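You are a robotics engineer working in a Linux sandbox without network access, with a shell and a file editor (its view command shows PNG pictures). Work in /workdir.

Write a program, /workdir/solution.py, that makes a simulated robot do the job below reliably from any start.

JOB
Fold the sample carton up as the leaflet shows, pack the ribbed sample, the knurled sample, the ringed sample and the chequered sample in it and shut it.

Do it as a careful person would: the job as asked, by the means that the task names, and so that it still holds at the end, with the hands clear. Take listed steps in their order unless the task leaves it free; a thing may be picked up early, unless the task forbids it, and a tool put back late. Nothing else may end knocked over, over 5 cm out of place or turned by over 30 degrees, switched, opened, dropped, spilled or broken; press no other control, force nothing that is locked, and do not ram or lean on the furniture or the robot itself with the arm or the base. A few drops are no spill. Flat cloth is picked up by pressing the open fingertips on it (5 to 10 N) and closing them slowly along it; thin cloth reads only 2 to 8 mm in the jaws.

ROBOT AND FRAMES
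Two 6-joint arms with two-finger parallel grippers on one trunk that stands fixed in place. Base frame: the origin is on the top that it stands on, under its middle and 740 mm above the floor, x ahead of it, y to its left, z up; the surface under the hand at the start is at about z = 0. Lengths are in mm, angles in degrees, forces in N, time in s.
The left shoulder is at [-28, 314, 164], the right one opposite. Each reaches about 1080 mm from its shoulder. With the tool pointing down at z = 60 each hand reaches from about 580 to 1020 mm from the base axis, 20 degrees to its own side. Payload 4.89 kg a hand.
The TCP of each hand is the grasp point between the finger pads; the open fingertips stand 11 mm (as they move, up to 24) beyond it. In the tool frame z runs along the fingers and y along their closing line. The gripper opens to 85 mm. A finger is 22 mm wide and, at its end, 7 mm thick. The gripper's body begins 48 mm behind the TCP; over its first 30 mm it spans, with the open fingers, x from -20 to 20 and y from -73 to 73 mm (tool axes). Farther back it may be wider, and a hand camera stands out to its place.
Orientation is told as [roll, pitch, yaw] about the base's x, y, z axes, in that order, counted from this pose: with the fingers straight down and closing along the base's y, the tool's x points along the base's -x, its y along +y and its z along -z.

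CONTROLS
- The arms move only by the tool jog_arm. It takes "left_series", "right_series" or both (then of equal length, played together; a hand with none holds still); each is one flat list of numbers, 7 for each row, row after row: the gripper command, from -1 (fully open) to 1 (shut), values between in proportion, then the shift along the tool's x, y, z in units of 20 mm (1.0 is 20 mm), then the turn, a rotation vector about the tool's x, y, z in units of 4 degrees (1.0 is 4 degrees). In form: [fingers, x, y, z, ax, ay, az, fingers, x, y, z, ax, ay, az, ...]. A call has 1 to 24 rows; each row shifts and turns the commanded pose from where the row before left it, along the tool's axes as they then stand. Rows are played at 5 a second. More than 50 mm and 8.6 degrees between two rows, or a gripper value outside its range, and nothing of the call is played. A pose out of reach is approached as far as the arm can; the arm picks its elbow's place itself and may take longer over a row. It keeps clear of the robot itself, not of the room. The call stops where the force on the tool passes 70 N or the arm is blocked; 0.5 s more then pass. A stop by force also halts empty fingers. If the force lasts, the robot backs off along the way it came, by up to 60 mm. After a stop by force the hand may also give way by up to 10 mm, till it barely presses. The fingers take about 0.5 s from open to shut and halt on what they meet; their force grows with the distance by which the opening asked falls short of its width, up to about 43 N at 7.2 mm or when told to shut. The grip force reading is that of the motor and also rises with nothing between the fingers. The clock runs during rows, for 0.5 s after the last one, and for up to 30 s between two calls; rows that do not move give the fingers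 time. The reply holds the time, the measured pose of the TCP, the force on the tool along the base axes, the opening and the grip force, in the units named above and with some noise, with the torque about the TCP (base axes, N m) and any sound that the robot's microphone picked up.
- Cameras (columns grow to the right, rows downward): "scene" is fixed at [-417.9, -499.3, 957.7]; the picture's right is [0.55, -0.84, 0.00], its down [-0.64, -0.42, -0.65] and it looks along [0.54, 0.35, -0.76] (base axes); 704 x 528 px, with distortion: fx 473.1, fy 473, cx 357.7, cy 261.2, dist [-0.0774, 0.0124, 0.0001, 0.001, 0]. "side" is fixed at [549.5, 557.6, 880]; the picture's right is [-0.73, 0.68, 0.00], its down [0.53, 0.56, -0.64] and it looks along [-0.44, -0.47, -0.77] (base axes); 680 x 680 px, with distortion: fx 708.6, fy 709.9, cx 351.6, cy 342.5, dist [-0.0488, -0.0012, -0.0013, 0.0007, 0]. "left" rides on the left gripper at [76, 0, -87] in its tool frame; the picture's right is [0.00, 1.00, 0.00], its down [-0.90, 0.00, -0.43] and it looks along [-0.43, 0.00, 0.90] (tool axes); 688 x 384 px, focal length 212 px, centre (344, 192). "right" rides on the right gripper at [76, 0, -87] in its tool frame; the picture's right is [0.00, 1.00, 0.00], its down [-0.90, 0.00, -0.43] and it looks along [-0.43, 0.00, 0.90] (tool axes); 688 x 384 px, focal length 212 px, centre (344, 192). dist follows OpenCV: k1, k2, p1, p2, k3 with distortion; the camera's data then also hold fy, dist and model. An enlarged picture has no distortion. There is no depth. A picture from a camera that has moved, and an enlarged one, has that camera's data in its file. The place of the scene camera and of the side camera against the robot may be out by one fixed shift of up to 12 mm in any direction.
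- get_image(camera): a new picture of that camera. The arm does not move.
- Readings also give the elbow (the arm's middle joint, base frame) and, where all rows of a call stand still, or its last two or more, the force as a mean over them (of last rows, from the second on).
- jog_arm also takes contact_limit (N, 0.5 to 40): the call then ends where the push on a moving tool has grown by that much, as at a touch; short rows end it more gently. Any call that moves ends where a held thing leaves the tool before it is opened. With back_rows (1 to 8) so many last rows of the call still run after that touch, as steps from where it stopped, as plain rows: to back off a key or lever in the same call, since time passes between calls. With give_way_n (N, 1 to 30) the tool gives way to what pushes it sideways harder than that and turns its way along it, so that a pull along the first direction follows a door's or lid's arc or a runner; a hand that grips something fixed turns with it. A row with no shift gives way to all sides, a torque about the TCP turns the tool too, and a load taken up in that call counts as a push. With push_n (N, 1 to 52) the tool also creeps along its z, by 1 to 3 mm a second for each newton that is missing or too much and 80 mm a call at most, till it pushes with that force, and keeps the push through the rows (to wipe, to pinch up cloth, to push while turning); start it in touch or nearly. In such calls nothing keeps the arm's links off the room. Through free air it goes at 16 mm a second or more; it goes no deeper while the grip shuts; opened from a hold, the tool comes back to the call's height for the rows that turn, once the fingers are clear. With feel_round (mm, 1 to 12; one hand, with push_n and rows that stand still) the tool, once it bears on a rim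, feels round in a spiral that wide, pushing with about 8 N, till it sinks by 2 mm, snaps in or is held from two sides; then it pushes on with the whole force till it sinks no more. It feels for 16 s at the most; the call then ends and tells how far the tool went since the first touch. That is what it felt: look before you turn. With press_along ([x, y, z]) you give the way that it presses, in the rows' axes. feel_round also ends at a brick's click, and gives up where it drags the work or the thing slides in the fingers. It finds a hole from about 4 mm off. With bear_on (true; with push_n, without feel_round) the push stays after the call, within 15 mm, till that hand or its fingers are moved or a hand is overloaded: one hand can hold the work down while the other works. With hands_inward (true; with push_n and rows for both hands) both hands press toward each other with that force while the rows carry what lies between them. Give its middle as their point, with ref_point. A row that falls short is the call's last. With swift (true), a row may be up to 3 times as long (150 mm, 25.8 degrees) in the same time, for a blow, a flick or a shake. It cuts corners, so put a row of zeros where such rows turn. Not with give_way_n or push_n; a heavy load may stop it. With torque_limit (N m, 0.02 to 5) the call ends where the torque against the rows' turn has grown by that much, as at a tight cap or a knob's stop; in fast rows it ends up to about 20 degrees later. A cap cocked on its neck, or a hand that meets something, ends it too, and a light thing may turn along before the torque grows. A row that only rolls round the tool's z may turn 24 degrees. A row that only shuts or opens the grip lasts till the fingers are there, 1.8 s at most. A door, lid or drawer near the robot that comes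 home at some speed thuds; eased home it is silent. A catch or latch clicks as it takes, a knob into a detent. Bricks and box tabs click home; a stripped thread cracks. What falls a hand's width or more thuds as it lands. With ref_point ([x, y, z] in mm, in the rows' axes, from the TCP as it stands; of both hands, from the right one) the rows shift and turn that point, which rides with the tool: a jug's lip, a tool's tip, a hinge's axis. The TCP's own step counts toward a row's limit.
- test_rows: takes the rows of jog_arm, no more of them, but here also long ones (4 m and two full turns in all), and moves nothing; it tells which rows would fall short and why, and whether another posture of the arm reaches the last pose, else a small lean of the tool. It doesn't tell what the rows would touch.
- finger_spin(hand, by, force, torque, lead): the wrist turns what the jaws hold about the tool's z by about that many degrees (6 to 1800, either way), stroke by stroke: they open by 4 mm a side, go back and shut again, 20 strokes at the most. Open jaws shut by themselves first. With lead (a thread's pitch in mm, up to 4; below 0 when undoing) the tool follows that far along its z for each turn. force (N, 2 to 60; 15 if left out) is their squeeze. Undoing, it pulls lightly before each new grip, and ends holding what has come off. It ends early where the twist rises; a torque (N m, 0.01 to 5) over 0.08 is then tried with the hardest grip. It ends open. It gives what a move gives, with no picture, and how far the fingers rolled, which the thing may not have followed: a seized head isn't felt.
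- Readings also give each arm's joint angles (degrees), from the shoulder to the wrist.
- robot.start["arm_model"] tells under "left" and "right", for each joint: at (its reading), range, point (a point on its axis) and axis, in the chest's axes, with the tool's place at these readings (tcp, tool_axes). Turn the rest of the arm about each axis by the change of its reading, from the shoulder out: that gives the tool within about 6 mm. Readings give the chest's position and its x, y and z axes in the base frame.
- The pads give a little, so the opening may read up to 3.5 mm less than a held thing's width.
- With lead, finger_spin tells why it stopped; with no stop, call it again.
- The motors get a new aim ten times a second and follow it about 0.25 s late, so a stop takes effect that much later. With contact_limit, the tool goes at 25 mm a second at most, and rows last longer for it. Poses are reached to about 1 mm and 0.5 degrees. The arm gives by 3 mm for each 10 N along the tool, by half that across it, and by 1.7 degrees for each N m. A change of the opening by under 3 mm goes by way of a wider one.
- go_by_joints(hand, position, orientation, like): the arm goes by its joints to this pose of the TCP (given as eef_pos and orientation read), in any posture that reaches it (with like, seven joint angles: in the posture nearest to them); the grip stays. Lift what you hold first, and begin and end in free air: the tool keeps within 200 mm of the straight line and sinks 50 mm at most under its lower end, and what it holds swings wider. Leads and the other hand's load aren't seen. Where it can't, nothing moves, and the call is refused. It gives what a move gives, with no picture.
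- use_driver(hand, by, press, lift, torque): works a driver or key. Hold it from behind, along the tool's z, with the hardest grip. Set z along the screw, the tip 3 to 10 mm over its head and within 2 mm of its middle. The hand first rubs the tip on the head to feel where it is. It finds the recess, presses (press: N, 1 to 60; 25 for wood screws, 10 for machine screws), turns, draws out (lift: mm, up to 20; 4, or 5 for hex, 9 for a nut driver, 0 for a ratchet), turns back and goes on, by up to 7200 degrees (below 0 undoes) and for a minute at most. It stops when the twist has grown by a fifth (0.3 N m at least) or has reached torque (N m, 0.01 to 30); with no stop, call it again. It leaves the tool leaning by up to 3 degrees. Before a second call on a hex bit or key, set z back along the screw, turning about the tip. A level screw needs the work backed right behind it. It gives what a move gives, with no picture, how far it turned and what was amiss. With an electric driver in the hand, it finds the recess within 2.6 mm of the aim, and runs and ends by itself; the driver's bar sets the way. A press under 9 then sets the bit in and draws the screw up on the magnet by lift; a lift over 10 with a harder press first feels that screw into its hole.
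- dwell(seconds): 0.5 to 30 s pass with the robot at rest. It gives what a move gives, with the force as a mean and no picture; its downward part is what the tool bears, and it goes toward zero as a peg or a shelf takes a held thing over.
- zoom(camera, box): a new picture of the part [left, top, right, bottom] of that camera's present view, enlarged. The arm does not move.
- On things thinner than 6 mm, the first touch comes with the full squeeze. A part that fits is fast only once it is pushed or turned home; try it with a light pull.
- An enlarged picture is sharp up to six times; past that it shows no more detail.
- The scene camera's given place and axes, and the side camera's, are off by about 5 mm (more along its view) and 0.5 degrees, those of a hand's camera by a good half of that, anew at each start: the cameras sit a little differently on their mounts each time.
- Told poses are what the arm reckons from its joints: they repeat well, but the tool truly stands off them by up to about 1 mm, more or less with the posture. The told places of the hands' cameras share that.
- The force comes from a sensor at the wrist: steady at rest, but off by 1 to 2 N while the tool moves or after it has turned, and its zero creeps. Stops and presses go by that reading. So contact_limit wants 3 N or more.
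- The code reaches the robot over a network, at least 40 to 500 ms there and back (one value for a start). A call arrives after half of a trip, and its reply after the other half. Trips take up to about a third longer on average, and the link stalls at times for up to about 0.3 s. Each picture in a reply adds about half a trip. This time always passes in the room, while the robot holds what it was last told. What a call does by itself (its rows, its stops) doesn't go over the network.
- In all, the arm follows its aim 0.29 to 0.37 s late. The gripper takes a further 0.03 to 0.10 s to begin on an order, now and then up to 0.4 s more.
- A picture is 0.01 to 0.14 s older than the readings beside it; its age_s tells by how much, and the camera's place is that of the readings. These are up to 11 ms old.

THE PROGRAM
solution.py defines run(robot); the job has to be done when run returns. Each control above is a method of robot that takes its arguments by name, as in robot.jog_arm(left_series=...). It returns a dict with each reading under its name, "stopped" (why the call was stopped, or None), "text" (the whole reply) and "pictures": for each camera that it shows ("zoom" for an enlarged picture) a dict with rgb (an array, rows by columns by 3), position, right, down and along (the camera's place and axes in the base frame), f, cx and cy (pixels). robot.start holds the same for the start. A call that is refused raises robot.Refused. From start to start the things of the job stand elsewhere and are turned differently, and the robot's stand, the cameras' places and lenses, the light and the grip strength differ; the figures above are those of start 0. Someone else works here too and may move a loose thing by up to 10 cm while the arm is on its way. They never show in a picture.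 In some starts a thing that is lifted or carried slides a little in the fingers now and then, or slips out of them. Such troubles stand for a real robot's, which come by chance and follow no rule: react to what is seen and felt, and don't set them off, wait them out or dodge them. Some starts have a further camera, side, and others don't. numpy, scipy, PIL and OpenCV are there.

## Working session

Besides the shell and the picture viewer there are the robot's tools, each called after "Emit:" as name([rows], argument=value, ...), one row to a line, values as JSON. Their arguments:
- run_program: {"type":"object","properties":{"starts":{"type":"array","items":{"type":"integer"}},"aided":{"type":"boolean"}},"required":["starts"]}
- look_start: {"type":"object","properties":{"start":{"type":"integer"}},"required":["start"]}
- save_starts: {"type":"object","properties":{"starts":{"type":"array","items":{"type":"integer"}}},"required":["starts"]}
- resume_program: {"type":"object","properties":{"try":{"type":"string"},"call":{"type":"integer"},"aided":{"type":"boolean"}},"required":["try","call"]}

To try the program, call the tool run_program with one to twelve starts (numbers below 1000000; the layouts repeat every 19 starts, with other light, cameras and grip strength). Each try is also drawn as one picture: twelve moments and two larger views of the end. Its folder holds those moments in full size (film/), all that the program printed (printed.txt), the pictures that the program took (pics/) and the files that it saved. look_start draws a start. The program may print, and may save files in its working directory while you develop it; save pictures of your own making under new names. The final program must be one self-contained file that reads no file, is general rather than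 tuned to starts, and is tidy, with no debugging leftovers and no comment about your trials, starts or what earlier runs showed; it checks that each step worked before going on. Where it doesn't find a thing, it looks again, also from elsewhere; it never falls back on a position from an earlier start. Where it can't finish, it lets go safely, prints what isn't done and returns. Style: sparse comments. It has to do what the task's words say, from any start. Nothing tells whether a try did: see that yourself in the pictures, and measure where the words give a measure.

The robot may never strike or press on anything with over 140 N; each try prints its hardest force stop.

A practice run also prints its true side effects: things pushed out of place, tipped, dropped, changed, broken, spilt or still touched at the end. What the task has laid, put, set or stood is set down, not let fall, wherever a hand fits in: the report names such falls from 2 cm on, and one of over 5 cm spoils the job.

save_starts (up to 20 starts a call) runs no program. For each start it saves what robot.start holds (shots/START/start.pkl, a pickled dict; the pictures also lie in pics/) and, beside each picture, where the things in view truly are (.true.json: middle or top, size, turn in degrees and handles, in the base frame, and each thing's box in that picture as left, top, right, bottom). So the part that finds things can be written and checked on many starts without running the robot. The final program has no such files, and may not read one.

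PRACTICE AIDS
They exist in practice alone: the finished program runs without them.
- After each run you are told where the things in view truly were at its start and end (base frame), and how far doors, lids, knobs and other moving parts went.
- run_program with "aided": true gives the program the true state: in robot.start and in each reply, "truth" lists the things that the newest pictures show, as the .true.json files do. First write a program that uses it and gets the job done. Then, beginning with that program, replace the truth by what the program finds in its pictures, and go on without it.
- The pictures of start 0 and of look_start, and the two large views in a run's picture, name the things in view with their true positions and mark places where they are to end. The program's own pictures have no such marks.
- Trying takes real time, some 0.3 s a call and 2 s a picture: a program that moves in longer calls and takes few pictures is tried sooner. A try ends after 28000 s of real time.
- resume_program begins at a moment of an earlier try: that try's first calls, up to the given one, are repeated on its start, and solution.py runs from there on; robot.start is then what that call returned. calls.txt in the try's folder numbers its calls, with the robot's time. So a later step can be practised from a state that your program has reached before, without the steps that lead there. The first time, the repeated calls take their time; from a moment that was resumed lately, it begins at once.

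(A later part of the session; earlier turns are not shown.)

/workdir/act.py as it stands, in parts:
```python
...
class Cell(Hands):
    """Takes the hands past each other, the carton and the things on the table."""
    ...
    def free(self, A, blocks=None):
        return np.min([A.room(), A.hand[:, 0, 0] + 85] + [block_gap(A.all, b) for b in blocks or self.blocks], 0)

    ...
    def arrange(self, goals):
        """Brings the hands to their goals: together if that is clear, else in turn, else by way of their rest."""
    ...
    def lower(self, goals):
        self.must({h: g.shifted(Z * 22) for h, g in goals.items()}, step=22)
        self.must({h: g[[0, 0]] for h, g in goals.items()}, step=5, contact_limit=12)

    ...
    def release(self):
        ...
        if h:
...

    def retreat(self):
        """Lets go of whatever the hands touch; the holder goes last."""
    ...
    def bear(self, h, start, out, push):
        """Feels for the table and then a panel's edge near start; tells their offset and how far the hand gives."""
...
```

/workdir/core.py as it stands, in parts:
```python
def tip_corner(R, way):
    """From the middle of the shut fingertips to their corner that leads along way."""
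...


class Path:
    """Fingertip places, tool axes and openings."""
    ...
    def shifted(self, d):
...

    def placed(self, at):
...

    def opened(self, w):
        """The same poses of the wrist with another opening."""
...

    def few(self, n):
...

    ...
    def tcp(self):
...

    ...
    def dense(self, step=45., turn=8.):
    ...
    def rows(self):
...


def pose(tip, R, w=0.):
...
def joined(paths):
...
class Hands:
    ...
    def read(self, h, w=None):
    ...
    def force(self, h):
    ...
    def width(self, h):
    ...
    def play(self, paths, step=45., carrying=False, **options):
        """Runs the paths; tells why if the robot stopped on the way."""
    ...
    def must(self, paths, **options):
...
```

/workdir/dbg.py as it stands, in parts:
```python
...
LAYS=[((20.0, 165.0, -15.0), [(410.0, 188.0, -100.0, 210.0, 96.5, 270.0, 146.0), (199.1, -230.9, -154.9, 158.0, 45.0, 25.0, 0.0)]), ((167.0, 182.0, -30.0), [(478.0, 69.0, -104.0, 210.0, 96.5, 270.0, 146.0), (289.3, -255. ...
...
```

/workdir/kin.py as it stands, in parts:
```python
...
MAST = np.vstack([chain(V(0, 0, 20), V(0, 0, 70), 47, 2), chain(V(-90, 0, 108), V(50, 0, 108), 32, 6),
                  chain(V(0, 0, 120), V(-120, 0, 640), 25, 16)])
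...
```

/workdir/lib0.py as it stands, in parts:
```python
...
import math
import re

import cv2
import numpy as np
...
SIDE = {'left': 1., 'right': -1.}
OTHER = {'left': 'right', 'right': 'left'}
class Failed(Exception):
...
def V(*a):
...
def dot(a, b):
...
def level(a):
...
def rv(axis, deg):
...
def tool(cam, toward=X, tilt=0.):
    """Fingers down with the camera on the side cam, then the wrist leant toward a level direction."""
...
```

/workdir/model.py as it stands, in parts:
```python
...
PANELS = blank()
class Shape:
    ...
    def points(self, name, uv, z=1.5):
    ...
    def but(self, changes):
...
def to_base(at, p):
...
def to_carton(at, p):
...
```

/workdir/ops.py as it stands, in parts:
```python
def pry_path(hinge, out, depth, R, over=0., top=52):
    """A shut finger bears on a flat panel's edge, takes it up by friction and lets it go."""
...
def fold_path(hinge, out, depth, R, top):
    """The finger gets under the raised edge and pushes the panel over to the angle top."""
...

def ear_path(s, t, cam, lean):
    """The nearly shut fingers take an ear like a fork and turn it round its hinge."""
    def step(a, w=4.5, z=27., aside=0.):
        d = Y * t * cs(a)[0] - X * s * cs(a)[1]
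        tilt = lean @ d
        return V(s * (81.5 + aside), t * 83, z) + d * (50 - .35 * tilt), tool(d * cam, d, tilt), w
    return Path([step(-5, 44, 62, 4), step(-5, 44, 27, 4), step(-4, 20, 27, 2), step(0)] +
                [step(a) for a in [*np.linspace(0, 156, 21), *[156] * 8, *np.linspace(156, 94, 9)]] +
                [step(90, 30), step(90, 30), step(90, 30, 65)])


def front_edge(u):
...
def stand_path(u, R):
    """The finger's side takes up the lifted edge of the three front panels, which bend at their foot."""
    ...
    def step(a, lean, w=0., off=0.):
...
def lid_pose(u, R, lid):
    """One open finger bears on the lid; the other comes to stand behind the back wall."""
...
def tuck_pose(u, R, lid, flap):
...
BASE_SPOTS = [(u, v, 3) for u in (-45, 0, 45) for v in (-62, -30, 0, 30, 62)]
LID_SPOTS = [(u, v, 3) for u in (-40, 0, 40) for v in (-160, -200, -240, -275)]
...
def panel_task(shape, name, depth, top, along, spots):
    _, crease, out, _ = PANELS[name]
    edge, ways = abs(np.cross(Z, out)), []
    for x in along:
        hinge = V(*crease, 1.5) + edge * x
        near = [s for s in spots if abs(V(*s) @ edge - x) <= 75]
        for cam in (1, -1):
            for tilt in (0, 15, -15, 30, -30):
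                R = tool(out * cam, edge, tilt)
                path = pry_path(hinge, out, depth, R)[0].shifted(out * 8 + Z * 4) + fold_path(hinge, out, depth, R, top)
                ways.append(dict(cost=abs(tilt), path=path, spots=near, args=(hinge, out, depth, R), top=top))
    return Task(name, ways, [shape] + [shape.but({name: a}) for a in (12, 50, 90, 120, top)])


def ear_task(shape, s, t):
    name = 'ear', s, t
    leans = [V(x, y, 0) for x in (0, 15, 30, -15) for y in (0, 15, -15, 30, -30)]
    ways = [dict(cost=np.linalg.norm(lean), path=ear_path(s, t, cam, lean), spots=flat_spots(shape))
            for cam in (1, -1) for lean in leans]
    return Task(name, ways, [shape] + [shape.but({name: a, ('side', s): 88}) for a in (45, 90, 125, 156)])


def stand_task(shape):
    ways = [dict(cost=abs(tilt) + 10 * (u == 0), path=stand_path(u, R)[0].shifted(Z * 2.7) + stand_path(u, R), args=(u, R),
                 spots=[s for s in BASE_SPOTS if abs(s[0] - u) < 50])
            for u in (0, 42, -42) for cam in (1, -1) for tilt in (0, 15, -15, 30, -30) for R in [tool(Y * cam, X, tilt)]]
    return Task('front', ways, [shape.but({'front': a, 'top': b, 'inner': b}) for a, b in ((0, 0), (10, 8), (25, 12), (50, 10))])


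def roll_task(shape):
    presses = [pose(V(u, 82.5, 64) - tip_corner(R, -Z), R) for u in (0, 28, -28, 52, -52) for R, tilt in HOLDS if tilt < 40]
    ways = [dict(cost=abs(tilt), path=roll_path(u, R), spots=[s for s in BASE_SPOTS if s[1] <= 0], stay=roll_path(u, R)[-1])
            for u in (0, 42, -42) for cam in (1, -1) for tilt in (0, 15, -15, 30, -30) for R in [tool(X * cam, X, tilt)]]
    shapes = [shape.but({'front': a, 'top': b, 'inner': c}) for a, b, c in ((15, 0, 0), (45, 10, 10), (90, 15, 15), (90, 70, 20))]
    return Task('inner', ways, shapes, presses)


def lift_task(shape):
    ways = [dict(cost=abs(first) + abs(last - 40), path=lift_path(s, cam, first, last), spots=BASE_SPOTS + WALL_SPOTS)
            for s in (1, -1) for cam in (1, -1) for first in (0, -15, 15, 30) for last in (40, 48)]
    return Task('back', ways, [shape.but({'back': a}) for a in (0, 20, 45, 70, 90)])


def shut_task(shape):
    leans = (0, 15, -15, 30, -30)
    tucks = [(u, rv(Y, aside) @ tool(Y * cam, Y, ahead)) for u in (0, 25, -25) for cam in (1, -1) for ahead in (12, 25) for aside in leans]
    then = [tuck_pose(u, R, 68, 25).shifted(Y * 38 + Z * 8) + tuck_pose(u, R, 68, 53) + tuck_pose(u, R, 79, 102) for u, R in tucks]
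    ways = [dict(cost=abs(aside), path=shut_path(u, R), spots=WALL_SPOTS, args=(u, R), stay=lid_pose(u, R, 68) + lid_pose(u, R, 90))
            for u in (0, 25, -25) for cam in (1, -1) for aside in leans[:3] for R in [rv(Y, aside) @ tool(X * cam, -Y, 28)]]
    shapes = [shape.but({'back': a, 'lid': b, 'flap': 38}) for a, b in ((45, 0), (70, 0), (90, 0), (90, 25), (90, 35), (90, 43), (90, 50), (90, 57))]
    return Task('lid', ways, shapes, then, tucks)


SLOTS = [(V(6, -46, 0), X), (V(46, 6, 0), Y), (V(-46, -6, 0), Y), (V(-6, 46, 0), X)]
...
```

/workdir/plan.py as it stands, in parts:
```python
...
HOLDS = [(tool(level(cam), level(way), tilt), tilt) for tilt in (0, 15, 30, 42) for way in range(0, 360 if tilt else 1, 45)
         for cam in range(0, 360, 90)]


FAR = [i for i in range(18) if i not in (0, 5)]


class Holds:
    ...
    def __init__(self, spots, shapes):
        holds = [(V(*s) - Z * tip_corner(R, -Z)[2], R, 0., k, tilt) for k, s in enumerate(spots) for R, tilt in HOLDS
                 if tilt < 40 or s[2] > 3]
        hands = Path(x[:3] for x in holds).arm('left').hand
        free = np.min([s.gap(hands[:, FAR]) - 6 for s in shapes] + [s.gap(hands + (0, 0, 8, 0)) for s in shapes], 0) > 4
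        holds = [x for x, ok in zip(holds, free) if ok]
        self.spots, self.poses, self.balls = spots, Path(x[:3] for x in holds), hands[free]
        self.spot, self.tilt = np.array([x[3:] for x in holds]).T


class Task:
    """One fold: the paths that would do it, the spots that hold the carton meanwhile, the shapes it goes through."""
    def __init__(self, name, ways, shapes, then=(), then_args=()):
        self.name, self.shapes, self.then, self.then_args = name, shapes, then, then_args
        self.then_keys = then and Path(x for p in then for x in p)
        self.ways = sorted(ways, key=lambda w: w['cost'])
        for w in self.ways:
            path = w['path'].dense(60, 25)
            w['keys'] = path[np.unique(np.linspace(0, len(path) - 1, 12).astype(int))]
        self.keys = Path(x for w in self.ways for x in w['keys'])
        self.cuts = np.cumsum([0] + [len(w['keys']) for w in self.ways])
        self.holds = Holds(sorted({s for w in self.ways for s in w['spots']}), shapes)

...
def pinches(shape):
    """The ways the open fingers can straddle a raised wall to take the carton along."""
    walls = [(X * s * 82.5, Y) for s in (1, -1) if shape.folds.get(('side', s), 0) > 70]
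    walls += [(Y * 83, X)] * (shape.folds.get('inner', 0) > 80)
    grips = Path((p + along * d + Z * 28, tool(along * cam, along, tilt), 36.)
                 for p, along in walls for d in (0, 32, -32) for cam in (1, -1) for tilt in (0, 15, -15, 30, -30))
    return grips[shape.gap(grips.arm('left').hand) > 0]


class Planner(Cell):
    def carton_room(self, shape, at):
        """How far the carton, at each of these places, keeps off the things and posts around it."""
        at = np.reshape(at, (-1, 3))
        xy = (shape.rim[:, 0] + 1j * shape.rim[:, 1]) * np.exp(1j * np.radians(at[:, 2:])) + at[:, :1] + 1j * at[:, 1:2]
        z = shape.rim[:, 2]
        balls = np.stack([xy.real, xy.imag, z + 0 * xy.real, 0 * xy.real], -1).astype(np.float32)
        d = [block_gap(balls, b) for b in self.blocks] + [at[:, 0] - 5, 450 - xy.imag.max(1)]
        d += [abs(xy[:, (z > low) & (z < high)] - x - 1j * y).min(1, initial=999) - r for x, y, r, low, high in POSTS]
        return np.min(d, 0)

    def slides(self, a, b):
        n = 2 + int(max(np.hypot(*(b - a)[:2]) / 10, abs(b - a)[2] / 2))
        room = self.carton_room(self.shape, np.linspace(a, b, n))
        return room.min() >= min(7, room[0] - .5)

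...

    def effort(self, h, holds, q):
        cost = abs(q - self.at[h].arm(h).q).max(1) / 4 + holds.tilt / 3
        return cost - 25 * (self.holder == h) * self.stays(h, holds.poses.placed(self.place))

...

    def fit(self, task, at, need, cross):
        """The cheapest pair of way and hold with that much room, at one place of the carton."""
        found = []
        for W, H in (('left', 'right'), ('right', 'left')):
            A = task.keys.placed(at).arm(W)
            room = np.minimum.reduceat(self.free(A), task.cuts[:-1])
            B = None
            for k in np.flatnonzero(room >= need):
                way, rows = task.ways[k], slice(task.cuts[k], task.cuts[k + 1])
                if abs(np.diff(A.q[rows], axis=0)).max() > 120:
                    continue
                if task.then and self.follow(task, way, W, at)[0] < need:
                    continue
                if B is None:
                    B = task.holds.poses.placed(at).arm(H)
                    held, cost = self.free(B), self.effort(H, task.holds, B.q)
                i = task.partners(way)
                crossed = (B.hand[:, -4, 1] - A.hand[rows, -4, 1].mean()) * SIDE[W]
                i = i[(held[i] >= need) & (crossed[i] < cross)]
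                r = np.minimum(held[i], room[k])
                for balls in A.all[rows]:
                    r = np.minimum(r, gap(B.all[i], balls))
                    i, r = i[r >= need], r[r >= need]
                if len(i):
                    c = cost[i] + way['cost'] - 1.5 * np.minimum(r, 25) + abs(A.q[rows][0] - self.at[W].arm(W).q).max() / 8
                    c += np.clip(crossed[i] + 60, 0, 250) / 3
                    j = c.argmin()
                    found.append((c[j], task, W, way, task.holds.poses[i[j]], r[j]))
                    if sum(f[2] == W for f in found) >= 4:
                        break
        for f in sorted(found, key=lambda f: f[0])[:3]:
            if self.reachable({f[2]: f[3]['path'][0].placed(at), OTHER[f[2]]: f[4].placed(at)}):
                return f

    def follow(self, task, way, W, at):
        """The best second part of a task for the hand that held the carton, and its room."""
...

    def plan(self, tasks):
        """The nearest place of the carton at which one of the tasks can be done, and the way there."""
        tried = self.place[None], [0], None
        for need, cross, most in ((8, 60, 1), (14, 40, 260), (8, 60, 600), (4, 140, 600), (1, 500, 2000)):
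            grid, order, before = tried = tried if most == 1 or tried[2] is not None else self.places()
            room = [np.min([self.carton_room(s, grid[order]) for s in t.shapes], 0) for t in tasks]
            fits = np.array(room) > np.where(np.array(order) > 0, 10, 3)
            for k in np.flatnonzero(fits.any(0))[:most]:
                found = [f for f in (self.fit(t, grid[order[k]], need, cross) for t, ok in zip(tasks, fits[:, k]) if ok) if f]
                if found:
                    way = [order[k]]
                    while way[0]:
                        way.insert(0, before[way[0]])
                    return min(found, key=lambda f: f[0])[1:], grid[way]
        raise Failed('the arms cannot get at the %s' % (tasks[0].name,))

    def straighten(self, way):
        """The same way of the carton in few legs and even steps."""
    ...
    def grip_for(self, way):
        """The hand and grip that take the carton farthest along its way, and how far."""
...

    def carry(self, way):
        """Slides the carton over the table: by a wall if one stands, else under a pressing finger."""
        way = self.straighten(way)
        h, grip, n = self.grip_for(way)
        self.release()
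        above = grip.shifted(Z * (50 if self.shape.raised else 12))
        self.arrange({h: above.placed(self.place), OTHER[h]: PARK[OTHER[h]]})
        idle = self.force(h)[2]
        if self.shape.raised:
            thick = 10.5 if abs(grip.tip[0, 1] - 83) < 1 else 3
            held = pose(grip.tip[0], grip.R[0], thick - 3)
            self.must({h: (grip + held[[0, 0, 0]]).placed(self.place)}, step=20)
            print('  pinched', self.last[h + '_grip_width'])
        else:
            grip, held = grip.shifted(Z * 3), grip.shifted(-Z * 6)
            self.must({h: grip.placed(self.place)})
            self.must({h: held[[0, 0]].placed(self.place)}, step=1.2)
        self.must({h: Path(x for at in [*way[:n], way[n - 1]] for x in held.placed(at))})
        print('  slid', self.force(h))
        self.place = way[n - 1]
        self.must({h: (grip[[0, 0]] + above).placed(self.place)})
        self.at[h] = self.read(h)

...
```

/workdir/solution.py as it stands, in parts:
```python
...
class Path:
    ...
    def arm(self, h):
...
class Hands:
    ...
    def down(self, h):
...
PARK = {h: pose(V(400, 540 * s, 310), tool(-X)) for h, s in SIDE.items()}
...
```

```bash
cd /workdir && python3 - <<'E'
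s=open('plan.py').read()
head=s[:s.index('    def carry(self, way):')]
head=head.replace('''         for cam in range(0, 360, 90)]


FAR = [i for i in range(18) if i not in (0, 5)]
''','''         for cam in range(0, 360, 90)]
BEHIND_TIPS = [i for i in range(18) if i not in (0, 5)]
''').replace('hands[:, FAR]','hands[:, BEHIND_TIPS]')
head=head.replace('''        self.then_keys = then and Path(x for p in then for x in p)
        self.ways = sorted(ways, key=lambda w: w['cost'])
        for w in self.ways:
            path = w['path'].dense(60, 25)
            w['keys'] = path[np.unique(np.linspace(0, len(path) - 1, 12).astype(int))]
        self.keys = Path(x for w in self.ways for x in w['keys'])
''','''        self.then_keys = then and joined(then)
        self.ways = sorted(ways, key=lambda w: w['cost'])
        for k, w in enumerate(self.ways):
            w.update(keys=w['path'].dense(60, 25).few(12), name=(name, k))
        self.keys = joined(w['keys'] for w in self.ways)
''')
head=head.replace('''if shape.folds.get(('side', s), 0) > 70]''','''if shape['side', s] > 70]''').replace('''(shape.folds.get('inner', 0) > 80)''','''(shape['inner'] > 80 and shape['front'] > 80)''')
head=head.replace('''class Planner(Cell):
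''','''class Planner(Cell):
    """Chooses where the carton is to lie for a fold, which hand folds and how the other holds it down."""

    def __init__(self, robot):
        super().__init__(robot)
        self.tried = Counter()

''')
a=head.index('    def effort('); b=head.index('    def fit(')
head=head[:a]+head[b:]
head=head.replace('''held, cost = self.free(B), self.effort(H, task.holds, B.q)''','''held, cost = self.free(B), abs(B.q - PARK[H].arm(H).q).max(1) / 8 + task.holds.tilt / 3''')
head=head.replace('''                if abs(np.diff(A.q[rows], axis=0)).max() > 120:
                    continue
''','''                if abs(np.diff(A.q[rows], axis=0)).max() > 120 or self.tried[way['name'], W] > 1:
                    continue
''')
head=head.replace('''abs(A.q[rows][0] - self.at[W].arm(W).q).max() / 8
                    c += np.clip(crossed[i] + 60, 0, 250) / 3
''','''abs(A.q[rows][0] - PARK[W].arm(W).q).max() / 8
                    c += np.clip(crossed[i] + 60, 0, 250) / 3 + 40 * self.tried[way['name'], W]
''')
head=head.replace('''    def plan(self, tasks):''','''    def plan(self, tasks, moves):''')
head=head.replace('''((8, 60, 1), (14, 40, 260)''','''((max(2, 8 - 3 * moves), 60 + 50 * moves, 1), (14, 40, 260)''')
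head=head.replace('''{f[2]: f[3]['path'][0].placed(at), OTHER[f[2]]: f[4].placed(at)}''','''{f[2]: f[3]['path'][0].placed(at), OTHER[f[2]]: f[4].placed(at)}''')
open('plan.py','w').write(head.rstrip()+'\n')
s=open('lib0.py').read()
s=s.replace('import re\n','import re\nfrom collections import Counter\n')
open('lib0.py','w').write(s)

s=open('ops.py').read()
s=s.replace('''def ear_path(s, t, cam, lean):''','''def ear_path(s, t, cam, lean, start):''')
s=s.replace('''    return Path([step(-5, 44, 62, 4), step(-5, 44, 27, 4), step(-4, 20, 27, 2), step(0)] +
                [step(a) for a in [*np.linspace(0, 156, 21), *[156] * 8, *np.linspace(156, 94, 9)]] +''','''    return Path([step(start, 44, 62, 4), step(start, 44, 27, 4), step(start + 1, 20, 27, 2), step(start + 5)] +
                [step(a) for a in [*np.linspace(start + 5, 156, 21), *[156] * 8, *np.linspace(156, 94, 9)]] +''')
s=s.replace('''def ear_task(shape, s, t):
    name = 'ear', s, t
''','''def side_task(shape, name):
    return panel_task(shape, name, 50, 153, (0, 30, -30, 60, -60), BASE_SPOTS)


def wing_task(shape, name):
    return panel_task(shape, name, 43, 158, (-232, -208, -256), LID_SPOTS)


def flap_task(shape, name):
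    return panel_task(shape, name, 43, 102, (0, 30, -30), LID_SPOTS)


def ear_task(shape, name):
    _, s, t = name
''')
s=s.replace("path=ear_path(s, t, cam, lean), spots","path=ear_path(s, t, cam, lean, max(-5, shape[name])), spots")
s=s.replace('def stand_task(shape):','def stand_task(shape, name):').replace('def roll_task(shape):','def roll_task(shape, name):').replace('def lift_task(shape):','def lift_task(shape, name):').replace('def shut_task(shape):','def shut_task(shape, name):')
s=s.replace("Task('front', ways","Task(name, ways").replace("Task('inner', ways","Task(name, ways").replace("Task('back', ways","Task(name, ways").replace("Task('lid', ways","Task(name, ways")
open('ops.py','w').write(s)
E
sed -n '/def fit/,/def straighten/p' plan.py
```

```text
    def fit(self, task, at, need, cross):
        """The cheapest pair of way and hold with that much room, at one place of the carton."""
        found = []
        for W, H in (('left', 'right'), ('right', 'left')):
            A = task.keys.placed(at).arm(W)
            room = np.minimum.reduceat(self.free(A), task.cuts[:-1])
            B = None
            for k in np.flatnonzero(room >= need):
                way, rows = task.ways[k], slice(task.cuts[k], task.cuts[k + 1])
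                if abs(np.diff(A.q[rows], axis=0)).max() > 120 or self.tried[way['name'], W] > 1:
                    continue
                if task.then and self.follow(task, way, W, at)[0] < need:
                    continue
                if B is None:
                    B = task.holds.poses.placed(at).arm(H)
                    held, cost = self.free(B), abs(B.q - PARK[H].arm(H).q).max(1) / 8 + task.holds.tilt / 3
                i = task.partners(way)
                crossed = (B.hand[:, -4, 1] - A.hand[rows, -4, 1].mean()) * SIDE[W]
                i = i[(held[i] >= need) & (crossed[i] < cross)]
                r = np.minimum(held[i], room[k])
                for balls in A.all[rows]:
                    r = np.minimum(r, gap(B.all[i], balls))
                    i, r = i[r >= need], r[r >= need]
                if len(i):
                    c = cost[i] + way['cost'] - 1.5 * np.minimum(r, 25) + abs(A.q[rows][0] - PARK[W].arm(W).q).max() / 8
                    c += np.clip(crossed[i] + 60, 0, 250) / 3 + 40 * self.tried[way['name'], W]
                    j = c.argmin()
                    found.append((c[j], task, W, way, task.holds.poses[i[j]], r[j]))
                    if sum(f[2] == W for f in found) >= 4:
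                        break
        for f in sorted(found, key=lambda f: f[0])[:3]:
            if self.reachable({f[2]: f[3]['path'][0].placed(at), OTHER[f[2]]: f[4].placed(at)}):
                return f

    def follow(self, task, way, W, at):
        """The best second part of a task for the hand that held the carton, and its room."""
        H = OTHER[W]
        B, stay = task.then_keys.placed(at).arm(H), way['stay'].placed(at).arm(W).all
        room = np.min([self.free(B)] + [gap(B.all, balls) for balls in stay], 0).reshape(len(task.then), -1).min(1)
        turn = abs(B.q - self.at[H].arm(H).q).max(1).reshape(len(task.then), -1)[:, 0]
        upright = task.then_keys.R[:, 2, 2].reshape(len(task.then), -1)[:, 0] ** 2
        return room.max(), (turn / 20 - np.minimum(room, 22) - 15 * upright).argsort()

    def reachable(self, goals):
        return any(all(self.best_route(h, PARK[h], goals[h], other, False)[0] > 6 for h, other in ((a, PARK[b]), (b, goals[a])))
                   for a, b in (('left', 'right'), ('right', 'left')))

    def plan(self, tasks, moves):
        """The nearest place of the carton at which one of the tasks can be done, and the way there."""
        tried = self.place[None], [0], None
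        for need, cross, most in ((max(2, 8 - 3 * moves), 60 + 50 * moves, 1), (14, 40, 260), (8, 60, 600), (4, 140, 600), (1, 500, 2000)):
            grid, order, before = tried = tried if most == 1 or tried[2] is not None else self.places()
            room = [np.min([self.carton_room(s, grid[order]) for s in t.shapes], 0) for t in tasks]
            fits = np.array(room) > np.where(np.array(order) > 0, 10, 3)
            for k in np.flatnonzero(fits.any(0))[:most]:
                found = [f for f in (self.fit(t, grid[order[k]], need, cross) for t, ok in zip(tasks, fits[:, k]) if ok) if f]
                if found:
                    way = [order[k]]
                    while way[0]:
                        way.insert(0, before[way[0]])
                    return min(found, key=lambda f: f[0])[1:], grid[way]
        raise Failed('the arms cannot get at the %s' % (tasks[0].name,))

    def straighten(self, way):
```

```bash
cd /workdir && python3 - <<'E'
s=open('ops.py').read()
a=s.index('SLOTS =')
s=s[:a]+'''SLOTS = [(V(9, -45, 3), X), (V(43, 7, 3), Y), (V(-43, -11, 3), Y), (V(-9, 41, 3), X)]


def sample_pose(foot, across, tilt):
    """The fingers shut on a sample that stands at foot, closing along across."""
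    cam = np.cross(across, Z)
    R = tool(cam, cam, tilt)
    return pose(foot + Z * (3.5 - tip_corner(R, -Z)[2]) - cam * tilt / 7, R, 46.)
'''
open('ops.py','w').write(s)
E
cat > see.py <<'E'


# Pictures

EYE = V(76, 0, -87)
LENS = np.array([[0, 1, 0], [-.903, 0, -.43], [-.43, 0, .903]])
SAMPLES = 'ribbed', 'knurled', 'ringed', 'chequered'


def view_pose(eye, cam):
    """The shut hand with its camera at eye, looking down past the fingers."""
    R = tool(level(cam), -level(cam), 10)
    return pose(eye + R @ (Z * 24 - EYE), R)


def behind_balls(eye, points, balls):
    c = balls[:, :3] - eye
    miss = dot(c, c) - balls[:, 3] ** 2
    far = np.linalg.norm(points - eye, axis=1)[:, None]
    t = (points - eye) / far @ c.T
    return ((miss > 0) & (miss < t * t) & (t > 0) & (t < far)).any(1)


class View:
    def __init__(self, h, picture, balls):
        self.hand, self.picture, self.balls = h, picture, balls
E
cat > job.py <<'E'


class Eyes(Planner):
    """Keeps up with where things are."""

    def __init__(self, robot):
        super().__init__(robot)
        self.samples = {}

    def picture(self, h, points=None):
        """A picture from a hand, enlarged round the points if any are given."""
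        balls = np.vstack([self.read(k).arm(k).all[0] for k in SIDE] + [MAST])
        if points is None:
            return View(h, self.robot.get_image(camera=h)['pictures'][h], balls)
        whole, at = self.robot.start['pictures'][h], self.read(h)
        p = (points - at.tcp[0] - at.R[0] @ EYE) @ at.R[0] @ LENS.T
        size = V(*whole['rgb'].shape[1::-1])
        p = np.clip(p[:, :2] / p[:, 2:] * whole['f'] + (whole['cx'], whole['cy']), 0, size)
        half = size / 2 * min(1, ((np.ptp(p, axis=0) + 44) / size).max())
        middle = np.clip((p.min(0) + p.max(0)) / 2, half, size - half)
        box = np.rint(np.r_[middle - half, middle + half]).astype(int).tolist()
        return View(h, self.robot.zoom(camera=h, box=box)['pictures']['zoom'], balls)

    def viewpoints(self, points, yaw, hands=SIDE, turns=(0, 180)):
        """Poses from which a hand sees most of the points, the best first."""
        middle, found = (points.min(0) + points.max(0)) / 2 * (1, 1, 0), []
        shifts = [V(x, y, z) for z in (0, 70) for x, y in ((0, 0), (50, 0), (-50, 0), (0, 70), (0, -70), (100, 0))]
        options = [(d, turn + off, np.linalg.norm(d) / 5 + abs(off) / 2) for d in shifts for turn in turns for off in (0, 22, -22, 45, -45)]
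        poses = joined(view_pose(middle + Z * 330 + d, yaw + turn) for d, turn, _ in options)
        for h in hands:
            A, room = poses.arm(h), self.room(h, poses, PARK[OTHER[h]])
            travel = abs(A.q - self.at[h].arm(h).q).max(1)
            for i in np.flatnonzero(room > 14):
                eye = poses.tcp[i] + poses.R[i] @ EYE
                p = (points - eye) @ poses.R[i] @ LENS.T
                seen = (abs(p[:, :2] / p[:, 2:]) < (1.5, .85)).all(1) & ~behind_balls(eye, points, np.vstack([A.all[i], MAST]))
                found.append((options[i][2] + travel[i] / 10 - min(room[i], 35) / 2 - 300 * seen.mean(), h, poses[i]))
        return [f[1:] for f in sorted(found, key=lambda f: f[0])]

    def view(self, points, viewpoints):
        """Goes to the first of the viewpoints that can be got to and takes a picture of the points."""
        for h, goal in viewpoints[:6]:
            try:
                self.arrange({h: goal, OTHER[h]: PARK[OTHER[h]]})
                return self.picture(h, points)
            except Failed:
                self.retreat()
        raise Failed('no hand gets to a place to look from')

    def overview(self, shift=0 * Z):
        views = []
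        for x, high in ((420, 600), (150, 520)):
            self.arrange({h: view_pose(V(x, 230 * s - 30, high) + shift, 180) for h, s in SIDE.items()})
            views += [self.picture(h) for h in SIDE]
        return views

    def survey(self):
        self.blocks = [(500, 0, 0, 250, 600, 280, 0)]
        self.must({h: at.shifted(Z * max(0, 345 - at.tip[0, 2])) for h, at in self.at.items()})
        self.take_stock(self.overview())
        rim, views = to_base(self.place, self.shape.rim), []
        for h in SIDE:
            for turns in ((0,), (90, 270), (180,)):
                viewpoints = self.viewpoints(rim, self.place[2], [h], turns)
                if viewpoints:
                    views.append(self.view(rim, viewpoints))
        self.calibrate(views)

    def look(self, creases=()):
        """Looks down on the carton and measures its place and the given creases."""
        rim = to_base(self.place, self.shape.rim)
        self.measure(self.view(rim, self.viewpoints(rim, self.place[2])), creases)


class Job(Eyes):
    def approach(self, goals):
        """Brings the hands over their goals, and down if the carton is still where it was seen."""
        self.arrange({**PARK, **{h: g.shifted(Z * 62) for h, g in goals.items()}})
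        self.confirm([self.picture(h) for h in goals])
        self.lower(goals)

    def carry(self, way):
        """Slides the carton over the table: by a wall if one stands, else under a pressing finger."""
        way = self.straighten(way)
        h, grip, n = self.grip_for(way)
        if self.shape.raised:
            held = pose(grip.tip[0], grip.R[0], 7.5 if abs(grip.tip[0, 1] - 83) < 1 else 0)
            self.approach({h: grip.placed(self.place)})
            self.must({h: held[[0, 0, 0]].placed(self.place)})
            if not 1 < self.width(h) - held.w[0] < 6:
                raise Failed('the wall is not between the fingers')
        else:
            grip, held = grip.shifted(Z * 3), grip.shifted(-Z * 6)
            self.approach({h: grip.placed(self.place)})
            self.must({h: held[[0, 0]].placed(self.place)}, step=1.2)
        self.must({h: joined(held.placed(at) for at in [*way[:n], way[n - 1]])})
        self.place = way[n - 1]
        self.must({h: (grip[[0, 0]] + grip.shifted(Z * 50)).placed(self.place)})

    def prepare(self, tasks):
        """Places the carton, holds it down and brings the other hand to the start of one of the tasks."""
        for moves in range(8):
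            (task, W, way, hold, _), route = self.plan(tasks, moves)
            if len(route) == 1:
                break
            self.carry(route)
            self.look()
        else:
            raise Failed('the carton cannot be brought into reach')
        self.tried[way['name'], W] += 1
        path, hold = way['path'].placed(self.place), hold.placed(self.place)
        self.approach({W: path[0], OTHER[W]: hold.shifted(Z * 2.5)})
        if 'fall short' in self.robot.test_rows(**{W + '_series': path.few(20).rows()})['text']:
            raise Failed('the fold is out of reach')
        self.hold(OTHER[W], 40 if hold.tip[0, 2] < 30 else 20)
        return task, W, way

    def ahead(self, d):
        return rv(Z, self.place[2]) @ d

    def fold_panel(self, task, W, way):
        out, args = self.ahead(PANELS[task.name][2]), way['args']
        fold = fold_path(*args, way['top']).placed(self.place)
        if self.shape[task.name] < 25:
            d, over = self.bear(W, pry_path(*args).placed(self.place)[0], out, 17)
            self.must({W: pry_path(*args, over).placed(self.place).shifted(d)})
            fold = fold.shifted(d)
        self.must({W: fold + fold[[-1, -1]]})
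        # A crease that is held bent springs back less; the flap is to stay springy.
        self.dwell(.5 if task.name == 'flap' else 9)
        self.must({W: fold[[-3, -5, -7, -8, -9]] + fold[-9].shifted(out * 6 + Z * 50)})

    def fold_ear(self, task, W, way):
        self.must({W: way['path'][1:].placed(self.place)})

    def stand_front(self, task, W, way):
        u, R = way['args']
        args = V(u, 141.7, 1.5), Y, 3.8 + front_edge(u), R
        d, over = self.bear(W, pry_path(*args).placed(self.place)[0], self.ahead(Y), 16)
        stand = stand_path(u, R)
        self.must({W: (pry_path(*args, over, 45) + stand[0].shifted(Z * 3) + stand).placed(self.place).shifted(d)})

    def roll_front(self, task, W, way):
        """Rolls the front wall over the ears; the other hand then presses on its top till both tabs click home."""
        H, roll = OTHER[W], way['path'].placed(self.place)
        self.must({W: roll[1:] + roll[-1].opened(13)[[0, 0]]})
        self.shape = self.shape.but(DOUBLE_WALL)
        self.release()
        press = task.then[self.follow(task, way, W, self.place)[1][0]].placed(self.place)
        self.arrange({H: press})
        idle = self.force(H)[2]
        for dz in range(9, 31, 3):
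            self.must({H: press.shifted(-Z * dz)[[0, 0]]}, step=1.5)
            if self.force(H)[2] - idle > 36:
                break
        self.must({H: press.shifted(Z * 10)})
        self.grip(W, 34)
        self.must({W: self.at[W].shifted(-self.at[W].R[0, :, 2] * 60)})

    def raise_lid(self, task, W, way):
        path = way['path'].placed(self.place)
        self.must({W: path[1:5]}, step=20)
        if self.width(W) < 1:
            raise Failed('the wing is not between the fingers')
        self.must({W: path[5:26]})
        self.dwell(8)
        self.must({W: path[26:]})

    def shut_lid(self, task, W, way):
        """One hand brings the lid down, wings inside; the other lets go of the front wall and tucks the flap in."""
        H = OTHER[W]
        lid = lambda *angles: joined(lid_pose(*way['args'], a) for a in angles).placed(self.place)
        self.must({W: way['path'][1:].placed(self.place)})
        self.release()
        self.shape = task.shapes[-1]
        k = self.follow(task, way, W, self.place)[1][0]
        tuck = lambda angles: joined(tuck_pose(*task.then_args[k], a, f) for a, f in angles).placed(self.place)
        self.arrange({H: task.then[k][0].placed(self.place)})
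        self.must({W: lid(58, 60, 62, 64, 66, 68, 68)})
        self.must({H: tuck([(68, 25)]).shifted(Z * 8) + tuck((68, f) for f in (25, 40, 50, 58, 66, 74, 74, 82, 90, 96, 102, 102))})
        down = 70, 72, 74, 76, 78, 79, 79
        self.must({W: lid(*down), H: tuck((a, 102) for a in down)})
        self.must({H: self.at[H].shifted(self.ahead(Y * 20 + Z * 6))}, step=7)
        self.must({W: lid(82, 85, 88, 90, 92, 92)})
        at = self.at[W]
        self.must({W: at.shifted(self.ahead(-Y * 6)) + at.shifted(-at.R[0, :, 2] * 70)}, step=10)

    def fold(self, creases, least, make_task, act, after):
        """Works at the creases till each is seen to stand at the least angle or more."""
        for _ in range(3 + 2 * len(creases)):
            todo = [name for name in creases if self.shape[name] < least]
            if not todo:
                return
            try:
                task, W, way = self.prepare([make_task(self.shape, name) for name in todo])
                act(task, W, way)
                self.release()
                self.shape = self.shape.but(after(task.name))
            except Failed as why:
                print('Trying again:', why)
                self.retreat()
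            self.look([*{name for crease in creases for name in after(crease)}])
        if any(self.shape[name] < least for name in creases):
            raise Failed('the card does not stay folded')

    def sample_blocks(self, but=None):
        return [(x, y, yaw, 23, 23, z + 18, 0) for name, (x, y, yaw, z) in self.samples.items() if name != but]

    def slot_of(self, name):
        u, v, z = to_carton(self.place, self.samples[name][[0, 1, 3]])
        return next((k for k, (p, _) in enumerate(SLOTS) if abs(p - (u, v, z)).max() < 9), None)

    def pack_plan(self, name):
        """The hand, its grip in the sample's frame, and its pose at a free slot."""
        at, others = self.samples[name], self.sample_blocks(name)
        blocks, found = self.blocks[:1] + others, []
        taken = [to_carton(self.place, V(*b[:2], 0)) for b in others]
        slots = [(k, p, across) for k, (p, across) in enumerate(SLOTS) if all(abs(p - t)[:2].max() > 45 for t in taken)]
        for h in SIDE:
            for tilt in (0, 15, -15, 30, -30):
                grips = joined(sample_pose(Z * at[3], level(90 * k), tilt) for k in range(4))
                picks = grips.opened(64).placed(at)
                room, q = self.room(h, picks, PARK[OTHER[h]], blocks=blocks), picks.arm(h).q
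                for k, p, across in slots:
                    for put in (sample_pose(p, across * s, tilt).placed(self.place) for s in (1, -1)):
                        r = np.minimum(room + 5, min(15, self.room(h, put.opened(54), PARK[OTHER[h]], blocks=blocks[:1])[0]))
                        cost = abs(tilt) / 2 + 3 * k - 4 * r + abs(q - put.arm(h).q).max(1) / 15
                        found += [(cost[i] + 30 * self.tried[name, h, i], h, i, grips[i], put) for i in np.flatnonzero(r > 0)]
        if not found:
            raise Failed('no hand gets at the %s sample' % name)
        _, h, i, grip, put = min(found, key=lambda f: f[0])
        self.tried[name, h, i] += 1
        return h, grip, put

    def holding(self, h):
        if not 40 < self.width(h) < 50:
            raise Failed('the sample is not between the fingers')

    def pack_sample(self, name):
        h, grip, put = self.pack_plan(name)
        self.arrange({**PARK, h: grip.opened(64).placed(self.samples[name]).shifted(Z * 62)})
        self.spot_sample(self.picture(h), name)
        self.lower({h: grip.opened(64).placed(self.samples[name])})
        self.grip(h, 36)
        self.holding(h)
        self.loaded, put = h, put.opened(36)
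        self.must({h: self.at[h].shifted(Z * 20)}, step=10, carrying=True)
        self.arrange({h: put.shifted(Z * 75)})
        self.holding(h)
        self.check_load(self.picture(h), name)
        self.must({h: put.shifted(Z * 30)}, step=22, carrying=True)
        self.play({h: put.shifted(-Z * 5)}, step=2, contact_limit=3, carrying=True)
        self.loaded = None
        self.must({h: self.at[h].shifted(Z * .5).opened(54)[[0, 0, 0]]})
        self.must({h: self.at[h].shifted(Z * 75)}, step=25)

    def pack(self):
        for _ in range(12):
            todo = [name for name in SAMPLES if self.slot_of(name) is None]
            if not todo:
                return
            try:
                self.pack_sample(todo[0])
            except Failed as why:
                print('Trying again:', why)
                self.retreat()
            self.look()
            self.find_sample(todo[0])
        raise Failed('not all samples are in the carton')

    def steps(self):
        sides, wings = ([(name, s) for s in (1, -1)] for name in ('side', 'wing'))
        ears = [('ear', s, t) for s in (1, -1) for t in (1, -1)]
        side_up = lambda name: {name: 86, ('ear', name[1], 1): -10, ('ear', name[1], -1): -10}
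        return {
            'find the carton and the samples': self.survey,
            'fold up the sides': lambda: self.fold(sides, 80, side_task, self.fold_panel, side_up),
            'turn in the ears': lambda: self.fold(ears, 68, ear_task, self.fold_ear, lambda name: {name: 83}),
            'raise the front wall': lambda: self.fold(['front'], 10, stand_task, self.stand_front, lambda _: {'front': 16, 'top': 7, 'inner': 7}),
            'roll the front wall over': lambda: self.fold(['front'], 82, roll_task, self.roll_front, lambda _: DOUBLE_WALL),
            'crease the wings': lambda: self.fold(wings, 86, wing_task, self.fold_panel, lambda name: {name: 93}),
            'crease the flap': lambda: self.fold(['flap'], 42, flap_task, self.fold_panel, lambda name: {name: 53}),
            'raise the back wall': lambda: self.fold(['back'], 42, lift_task, self.raise_lid, lambda name: {name: 55, 'lid': 0}),
            'pack the samples': self.pack,
            'shut the lid': lambda: self.fold(['lid'], 85, shut_task, self.shut_lid, lambda _: {'back': 89, 'lid': 91, 'flap': 88})}


DOUBLE_WALL = {'front': 90, 'top': 90, 'inner': 90, **{('side', s): 90 for s in (1, -1)}, **{('ear', s, 1): 90 for s in (1, -1)}}


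def run(robot):
    job = Job(robot)
    steps = job.steps()
    try:
        for title in list(steps):
            steps[title]()
            del steps[title]
    except (Failed, robot.Refused) as why:
        print('Not done: %s. Reason: %s.' % ('; '.join(steps), why))
        job.retreat()
E
cp dbg.py bak/dbg_old.py
python3 - <<'E'
s=open('/workdir/bak/dbg_old.py').read()
lays=[l for l in s.split('\n') if l.startswith('LAYS=')][0]
open('/workdir/dbg.py','w').write('''

import pickle, time
np.set_printoptions(precision=1, suppress=True, linewidth=200)
DRY = False
'''+lays+'''
NAMES = {'front': 'front wall', 'top': 'wall top', 'inner': 'inner wall', 'back': 'back wall', 'lid': 'lid', 'flap': 'lid flap'}
for s, c in ((1, 'left'), (-1, 'right')):
    NAMES['side', s] = c + ' side'; NAMES['wing', s] = c + ' lid wing'; NAMES['ear', s, 1] = c + ' front ear'; NAMES['ear', s, -1] = c + ' back ear'
def parts(r): return {t['name'].replace('sample carton ', ''): t for t in r.get('truth', [])}
def angles(r): return ' '.join('%s=%.0f' % (''.join(w[0] for w in k.split()) if k != 'lid' else k, t['now']) for k, t in sorted(parts(r).items()) if abs(t.get('now', 0)) > 2)
def pl(r):
    t = parts(r).get('sample carton')
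    return t and V(*t['centre'][:2], t['yaw'] % 360 - 180)

class Spy:
    """wraps the robot: remembers the newest reply and all truth seen"""
    def __init__(s, robot): s.r = robot; s.start = robot.start; s.Refused = robot.Refused; s.now = robot.start; s.n = 0; s.known = parts(robot.start); s.fmax = 0
    def __getattr__(s, k):
        def f(**a):
            r = getattr(s.r, k)(**a); s.now = r; s.n += 1; s.known.update(parts(r))
            if r.get('stopped') and 'changed by' not in r['stopped']: print('   STOP', s.n, r['stopped'][:90])
            if r.get('heard'): print('   heard', s.n, r['heard'])
            for h in SIDE:
                if h + '_wrist_force' in r and k == 'jog_arm' and h + '_series' in a and 'push_n' not in a: s.fmax = max(s.fmax, np.linalg.norm(r[h + '_wrist_force']))
            return r
        return f

def log(b, *a):
    print('[%d t%.0f]' % (b.robot.n, b.last['time_s']), *a)
def wrap(cls, name, before=None, after=None):
    f = getattr(cls, name)
    def g(b, *a, **k):
        if before: before(b, *a, **k)
        t = time.process_time(); r = f(b, *a, **k); b.cpu = time.process_time() - t
        if after: after(b, r, *a, **k)
        return r
    setattr(cls, name, g)
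def keep(b, v, *a):
    v.truth = b.robot.now.get('truth'); v.n = b.robot.n; v.at = {h: tuple(b.read(h))[0] for h in SIDE}
def save(b, kind, views, **more):
    if DRY: return
    pickle.dump(dict(kind=kind, place=b.place, folds=b.shape.folds, samples=dict(b.samples), blocks=b.blocks, known=b.robot.known, more=more,
                     views=[dict(hand=v.hand, balls=v.balls, truth=v.truth, at=v.at, n=v.n, picture={k: v.picture[k] for k in ('rgb', 'position', 'right', 'down', 'along', 'f', 'cx', 'cy')}) for v in views]),
                open('d%03d_%s.pkl' % (b.robot.n, kind), 'wb'))
wrap(Eyes, 'picture', after=keep)
wrap(Planner, 'plan', after=lambda b, r, *a: log(b, 'plan', r[0][0].name, r[0][1], r[1][-1], 'cost %.0f room %.0f legs %d cpu %.0f' % (r[0][2]['cost'], r[0][4], len(r[1]), b.cpu)))
wrap(Cell, 'bear', after=lambda b, r, *a: log(b, '  bear', to_carton((0, 0, b.place[2]), r[0]), '%.0f N' % (r[1] * 4)))
wrap(Job, 'pack_plan', after=lambda b, r, n: log(b, 'pack', n, r[0], r[1].R[0, :, 2]))
_run = run
def run(robot): _run(Spy(robot))
''')
open('/workdir/aid.py','w').write('''

def true_samples(b):
    for n in SAMPLES:
        t = b.robot.known.get(n + ' sample')
        if t:
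            old = b.samples.get(n); yaw = t['yaw'] if old is None else old[2] + (t['yaw'] - old[2] + 45) % 90 - 45
            b.samples[n] = V(*t['centre'][:2], yaw, t['foot_top_z'][0])
def take_stock(b, views):
    b.place = pl(b.robot.start); b.blocks = min(LAYS, key=lambda l: np.abs(V(*l[0]) - b.place).sum())[1]; true_samples(b)
    save(b, 'stock', views); log(b, 'stock', b.place)
def calibrate(b, views):
    save(b, 'calib', views); p = pl(b.robot.now)
    if p is not None and not DRY: b.place = p
    log(b, 'calibrated', len(views), b.place)
def measure(b, view, creases):
    save(b, 'look', [view], creases=creases)
    if DRY: return
    r = b.robot.now; p = pl(r); P = parts(r)
    log(b, 'look', view.hand[0], p, 'off', p - b.place, angles(r), 'Fmax %.0f' % b.robot.fmax); b.place = p; b.robot.fmax = 0
    b.shape = b.shape.but({k: P[n]['now'] for k, n in NAMES.items() if n in P and (k in creases or k in b.shape.folds)})
def confirm(b, views):
    save(b, 'hover', views); p = pl(b.robot.now)
    if not DRY and p is not None and abs(p - b.place).max() > 3: raise Failed('MOVED %s' % (p - b.place))
def spot_sample(b, view, name):
    save(b, 'spot', [view], name=name); old = b.samples[name]
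    if not DRY: true_samples(b)
    if np.hypot(*(b.samples[name] - old)[:2]) > 12: raise Failed('SAMPLE MOVED %s' % (b.samples[name] - old))
def check_load(b, view, name):
    save(b, 'load', [view], name=name)
    if DRY: b.samples[name] = V(*b.at[view.hand].tip[0, :2], 0, 3)
def find_sample(b, name):
    if not DRY: true_samples(b)
    log(b, '  samples', {n[:2]: to_carton(b.place, s[[0, 1, 3]]).round().tolist() for n, s in b.samples.items() if np.hypot(*(s[:2] - b.place[:2])) < 200})
for f in (take_stock, calibrate, measure, confirm, spot_sample, check_load, find_sample): setattr(Eyes, f.__name__, f)
''')
E
cat > mk.sh <<'E'
cat lib0.py kin.py core.py model.py ops.py act.py plan.py see.py job.py "$@" > solution.py; python3 -m py_compile solution.py
E
cat > dry.py <<'E'
import sys,pickle,numpy as np,json,glob
import solution as S
from scipy.spatial.transform import Rotation as Rot
R0=np.diag([-1.,1,-1])
class Fake:
    class Refused(Exception): pass
    def __init__(s,i):
        s.start=pickle.load(open(f'shots/{i}/start.pkl','rb')); s.r=dict(s.start); th={}
        for f in glob.glob(f'shots/{i}/pics/*.true.json'):
            for t in json.load(open(f))['things']: th[t['name']]=t
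        s.start['truth']=s.r['truth']=list(th.values()); s.r['stopped']=None
    def jog_arm(s,**k):
        r=dict(s.r); r['stopped']=None
        for h in ('left','right'):
            a=k.get(h+'_series')
            if not a: continue
            p=np.array(r[h+'_eef_pos']); R=Rot.from_euler('xyz',r[h+'_orientation'],degrees=True).as_matrix()@R0; a=np.reshape(a,(-1,7))
            assert len(a)<=24
            for x in a:
                assert np.linalg.norm(x[1:4])<2.5 and np.linalg.norm(x[4:])<2.15
                p=p+R@x[1:4]*20; R=R@Rot.from_rotvec(x[4:]*4,degrees=True).as_matrix()
            w=round((1-x[0])*42.5,1); w={0:2.8,7.5:9.7,36:46 if p[2]<400 and s.job.__dict__.get('packing') else 36}.get(w,w)
            r[h+'_eef_pos']=list(p); r[h+'_orientation']=list(Rot.from_matrix(R@R0).as_euler('xyz',degrees=True)); r[h+'_grip_width']=w
        r['time_s']=round(r['time_s']+.2*max(len(k.get(h+'_series',[])) for h in ('left','right'))/7+.8,1); s.r=r; return r
    def get_image(s,camera): return s.start
    def zoom(s,camera,box): return dict(s.start,pictures={'zoom':s.start['pictures'][camera]})
    def dwell(s,seconds): s.r['time_s']+=seconds; return s.r
    def test_rows(s,**k): return dict(text='')
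S.DRY=True
S.Cell.bear=lambda b,*a:(np.zeros(3),4.)
f=Fake(int(sys.argv[1]))
S.wrap(S.Job,'survey',before=lambda b:setattr(f,'job',b)); S.wrap(S.Job,'pack',before=lambda b:setattr(b,'packing',1),after=lambda b,r:setattr(b,'packing',0))
import os; os.chdir('tmp'); S.run(f); print('END',f.r['time_s'])
E
sh mk.sh dbg.py aid.py && export OMP_NUM_THREADS=1 OPENBLAS_NUM_THREADS=1 && time python3 dry.py 1
```

```text
[7 t8] stock [167. 182. -30.]
[23 t47] calibrated 6 [167. 182. -30.]
[23 t47] plan ('side', 1) right [167. 182. -30.] cost 0 room 21 legs 1 cpu 1
[40 t95] plan ('side', -1) left [167. 182. -30.] cost 15 room 23 legs 1 cpu 0
[56 t138] plan ('ear', 1, 1) left [167. 182. -30.] cost 0 room 25 legs 1 cpu 1
[70 t171] plan ('ear', -1, -1) left [167. 182. -30.] cost 0 room 19 legs 1 cpu 1
[84 t205] plan ('ear', 1, -1) right [167. 182. -30.] cost 15 room 19 legs 1 cpu 1
[98 t235] plan ('ear', -1, 1) right [167. 182. -75.] cost 15 room 21 legs 7 cpu 6
[108 t257] plan ('ear', -1, 1) left [167. 182. -75.] cost 21 room 8 legs 1 cpu 0
[124 t297] plan front left [167. 182. -75.] cost 0 room 23 legs 1 cpu 0
[139 t335] plan front left [167. 182. -75.] cost 0 room 22 legs 1 cpu 0
[166 t391] plan ('wing', -1) left [167. 182. -75.] cost 15 room 21 legs 1 cpu 0
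[182 t438] plan ('wing', 1) left [ 187.  202. -105.] cost 30 room 14 legs 5 cpu 3
[191 t453] plan ('wing', 1) left [ 187.  202. -105.] cost 30 room 14 legs 1 cpu 1
[207 t500] plan flap left [ 287.  182. -105.] cost 15 room 16 legs 6 cpu 3
[217 t521] plan flap left [ 287.  182. -105.] cost 15 room 16 legs 1 cpu 0
[234 t561] plan back left [ 287.  182. -105.] cost 0 room 20 legs 1 cpu 1
[249 t598] pack ribbed right [-0.  -0.3 -1. ]
[264 t628]   samples {'ri': [45.0, 7.0, 3.0]}
[264 t628] pack knurled right [ 0.  0. -1.]
[281 t668]   samples {'ri': [45.0, 7.0, 3.0], 'kn': [9.0, -45.0, 3.0]}
[281 t668] pack ringed right [ 0.  0. -1.]
[297 t703]   samples {'ri': [-43.0, -11.0, 3.0], 'kn': [9.0, -45.0, 3.0]}
[297 t703] pack chequered right [ 0.  0. -1.]
[313 t739]   samples {'ri': [-43.0, -11.0, 3.0], 'kn': [9.0, -45.0, 3.0], 'ch': [-9.0, 41.0, 3.0]}
[313 t739] plan lid right [267. 202. -30.] cost 0 room 18 legs 11 cpu 2
[324 t763] plan lid right [267. 202. -30.] cost 0 room 18 legs 1 cpu 0
END 808.9
real	0m31.788s
user	0m31.147s
sys	0m0.536s
```

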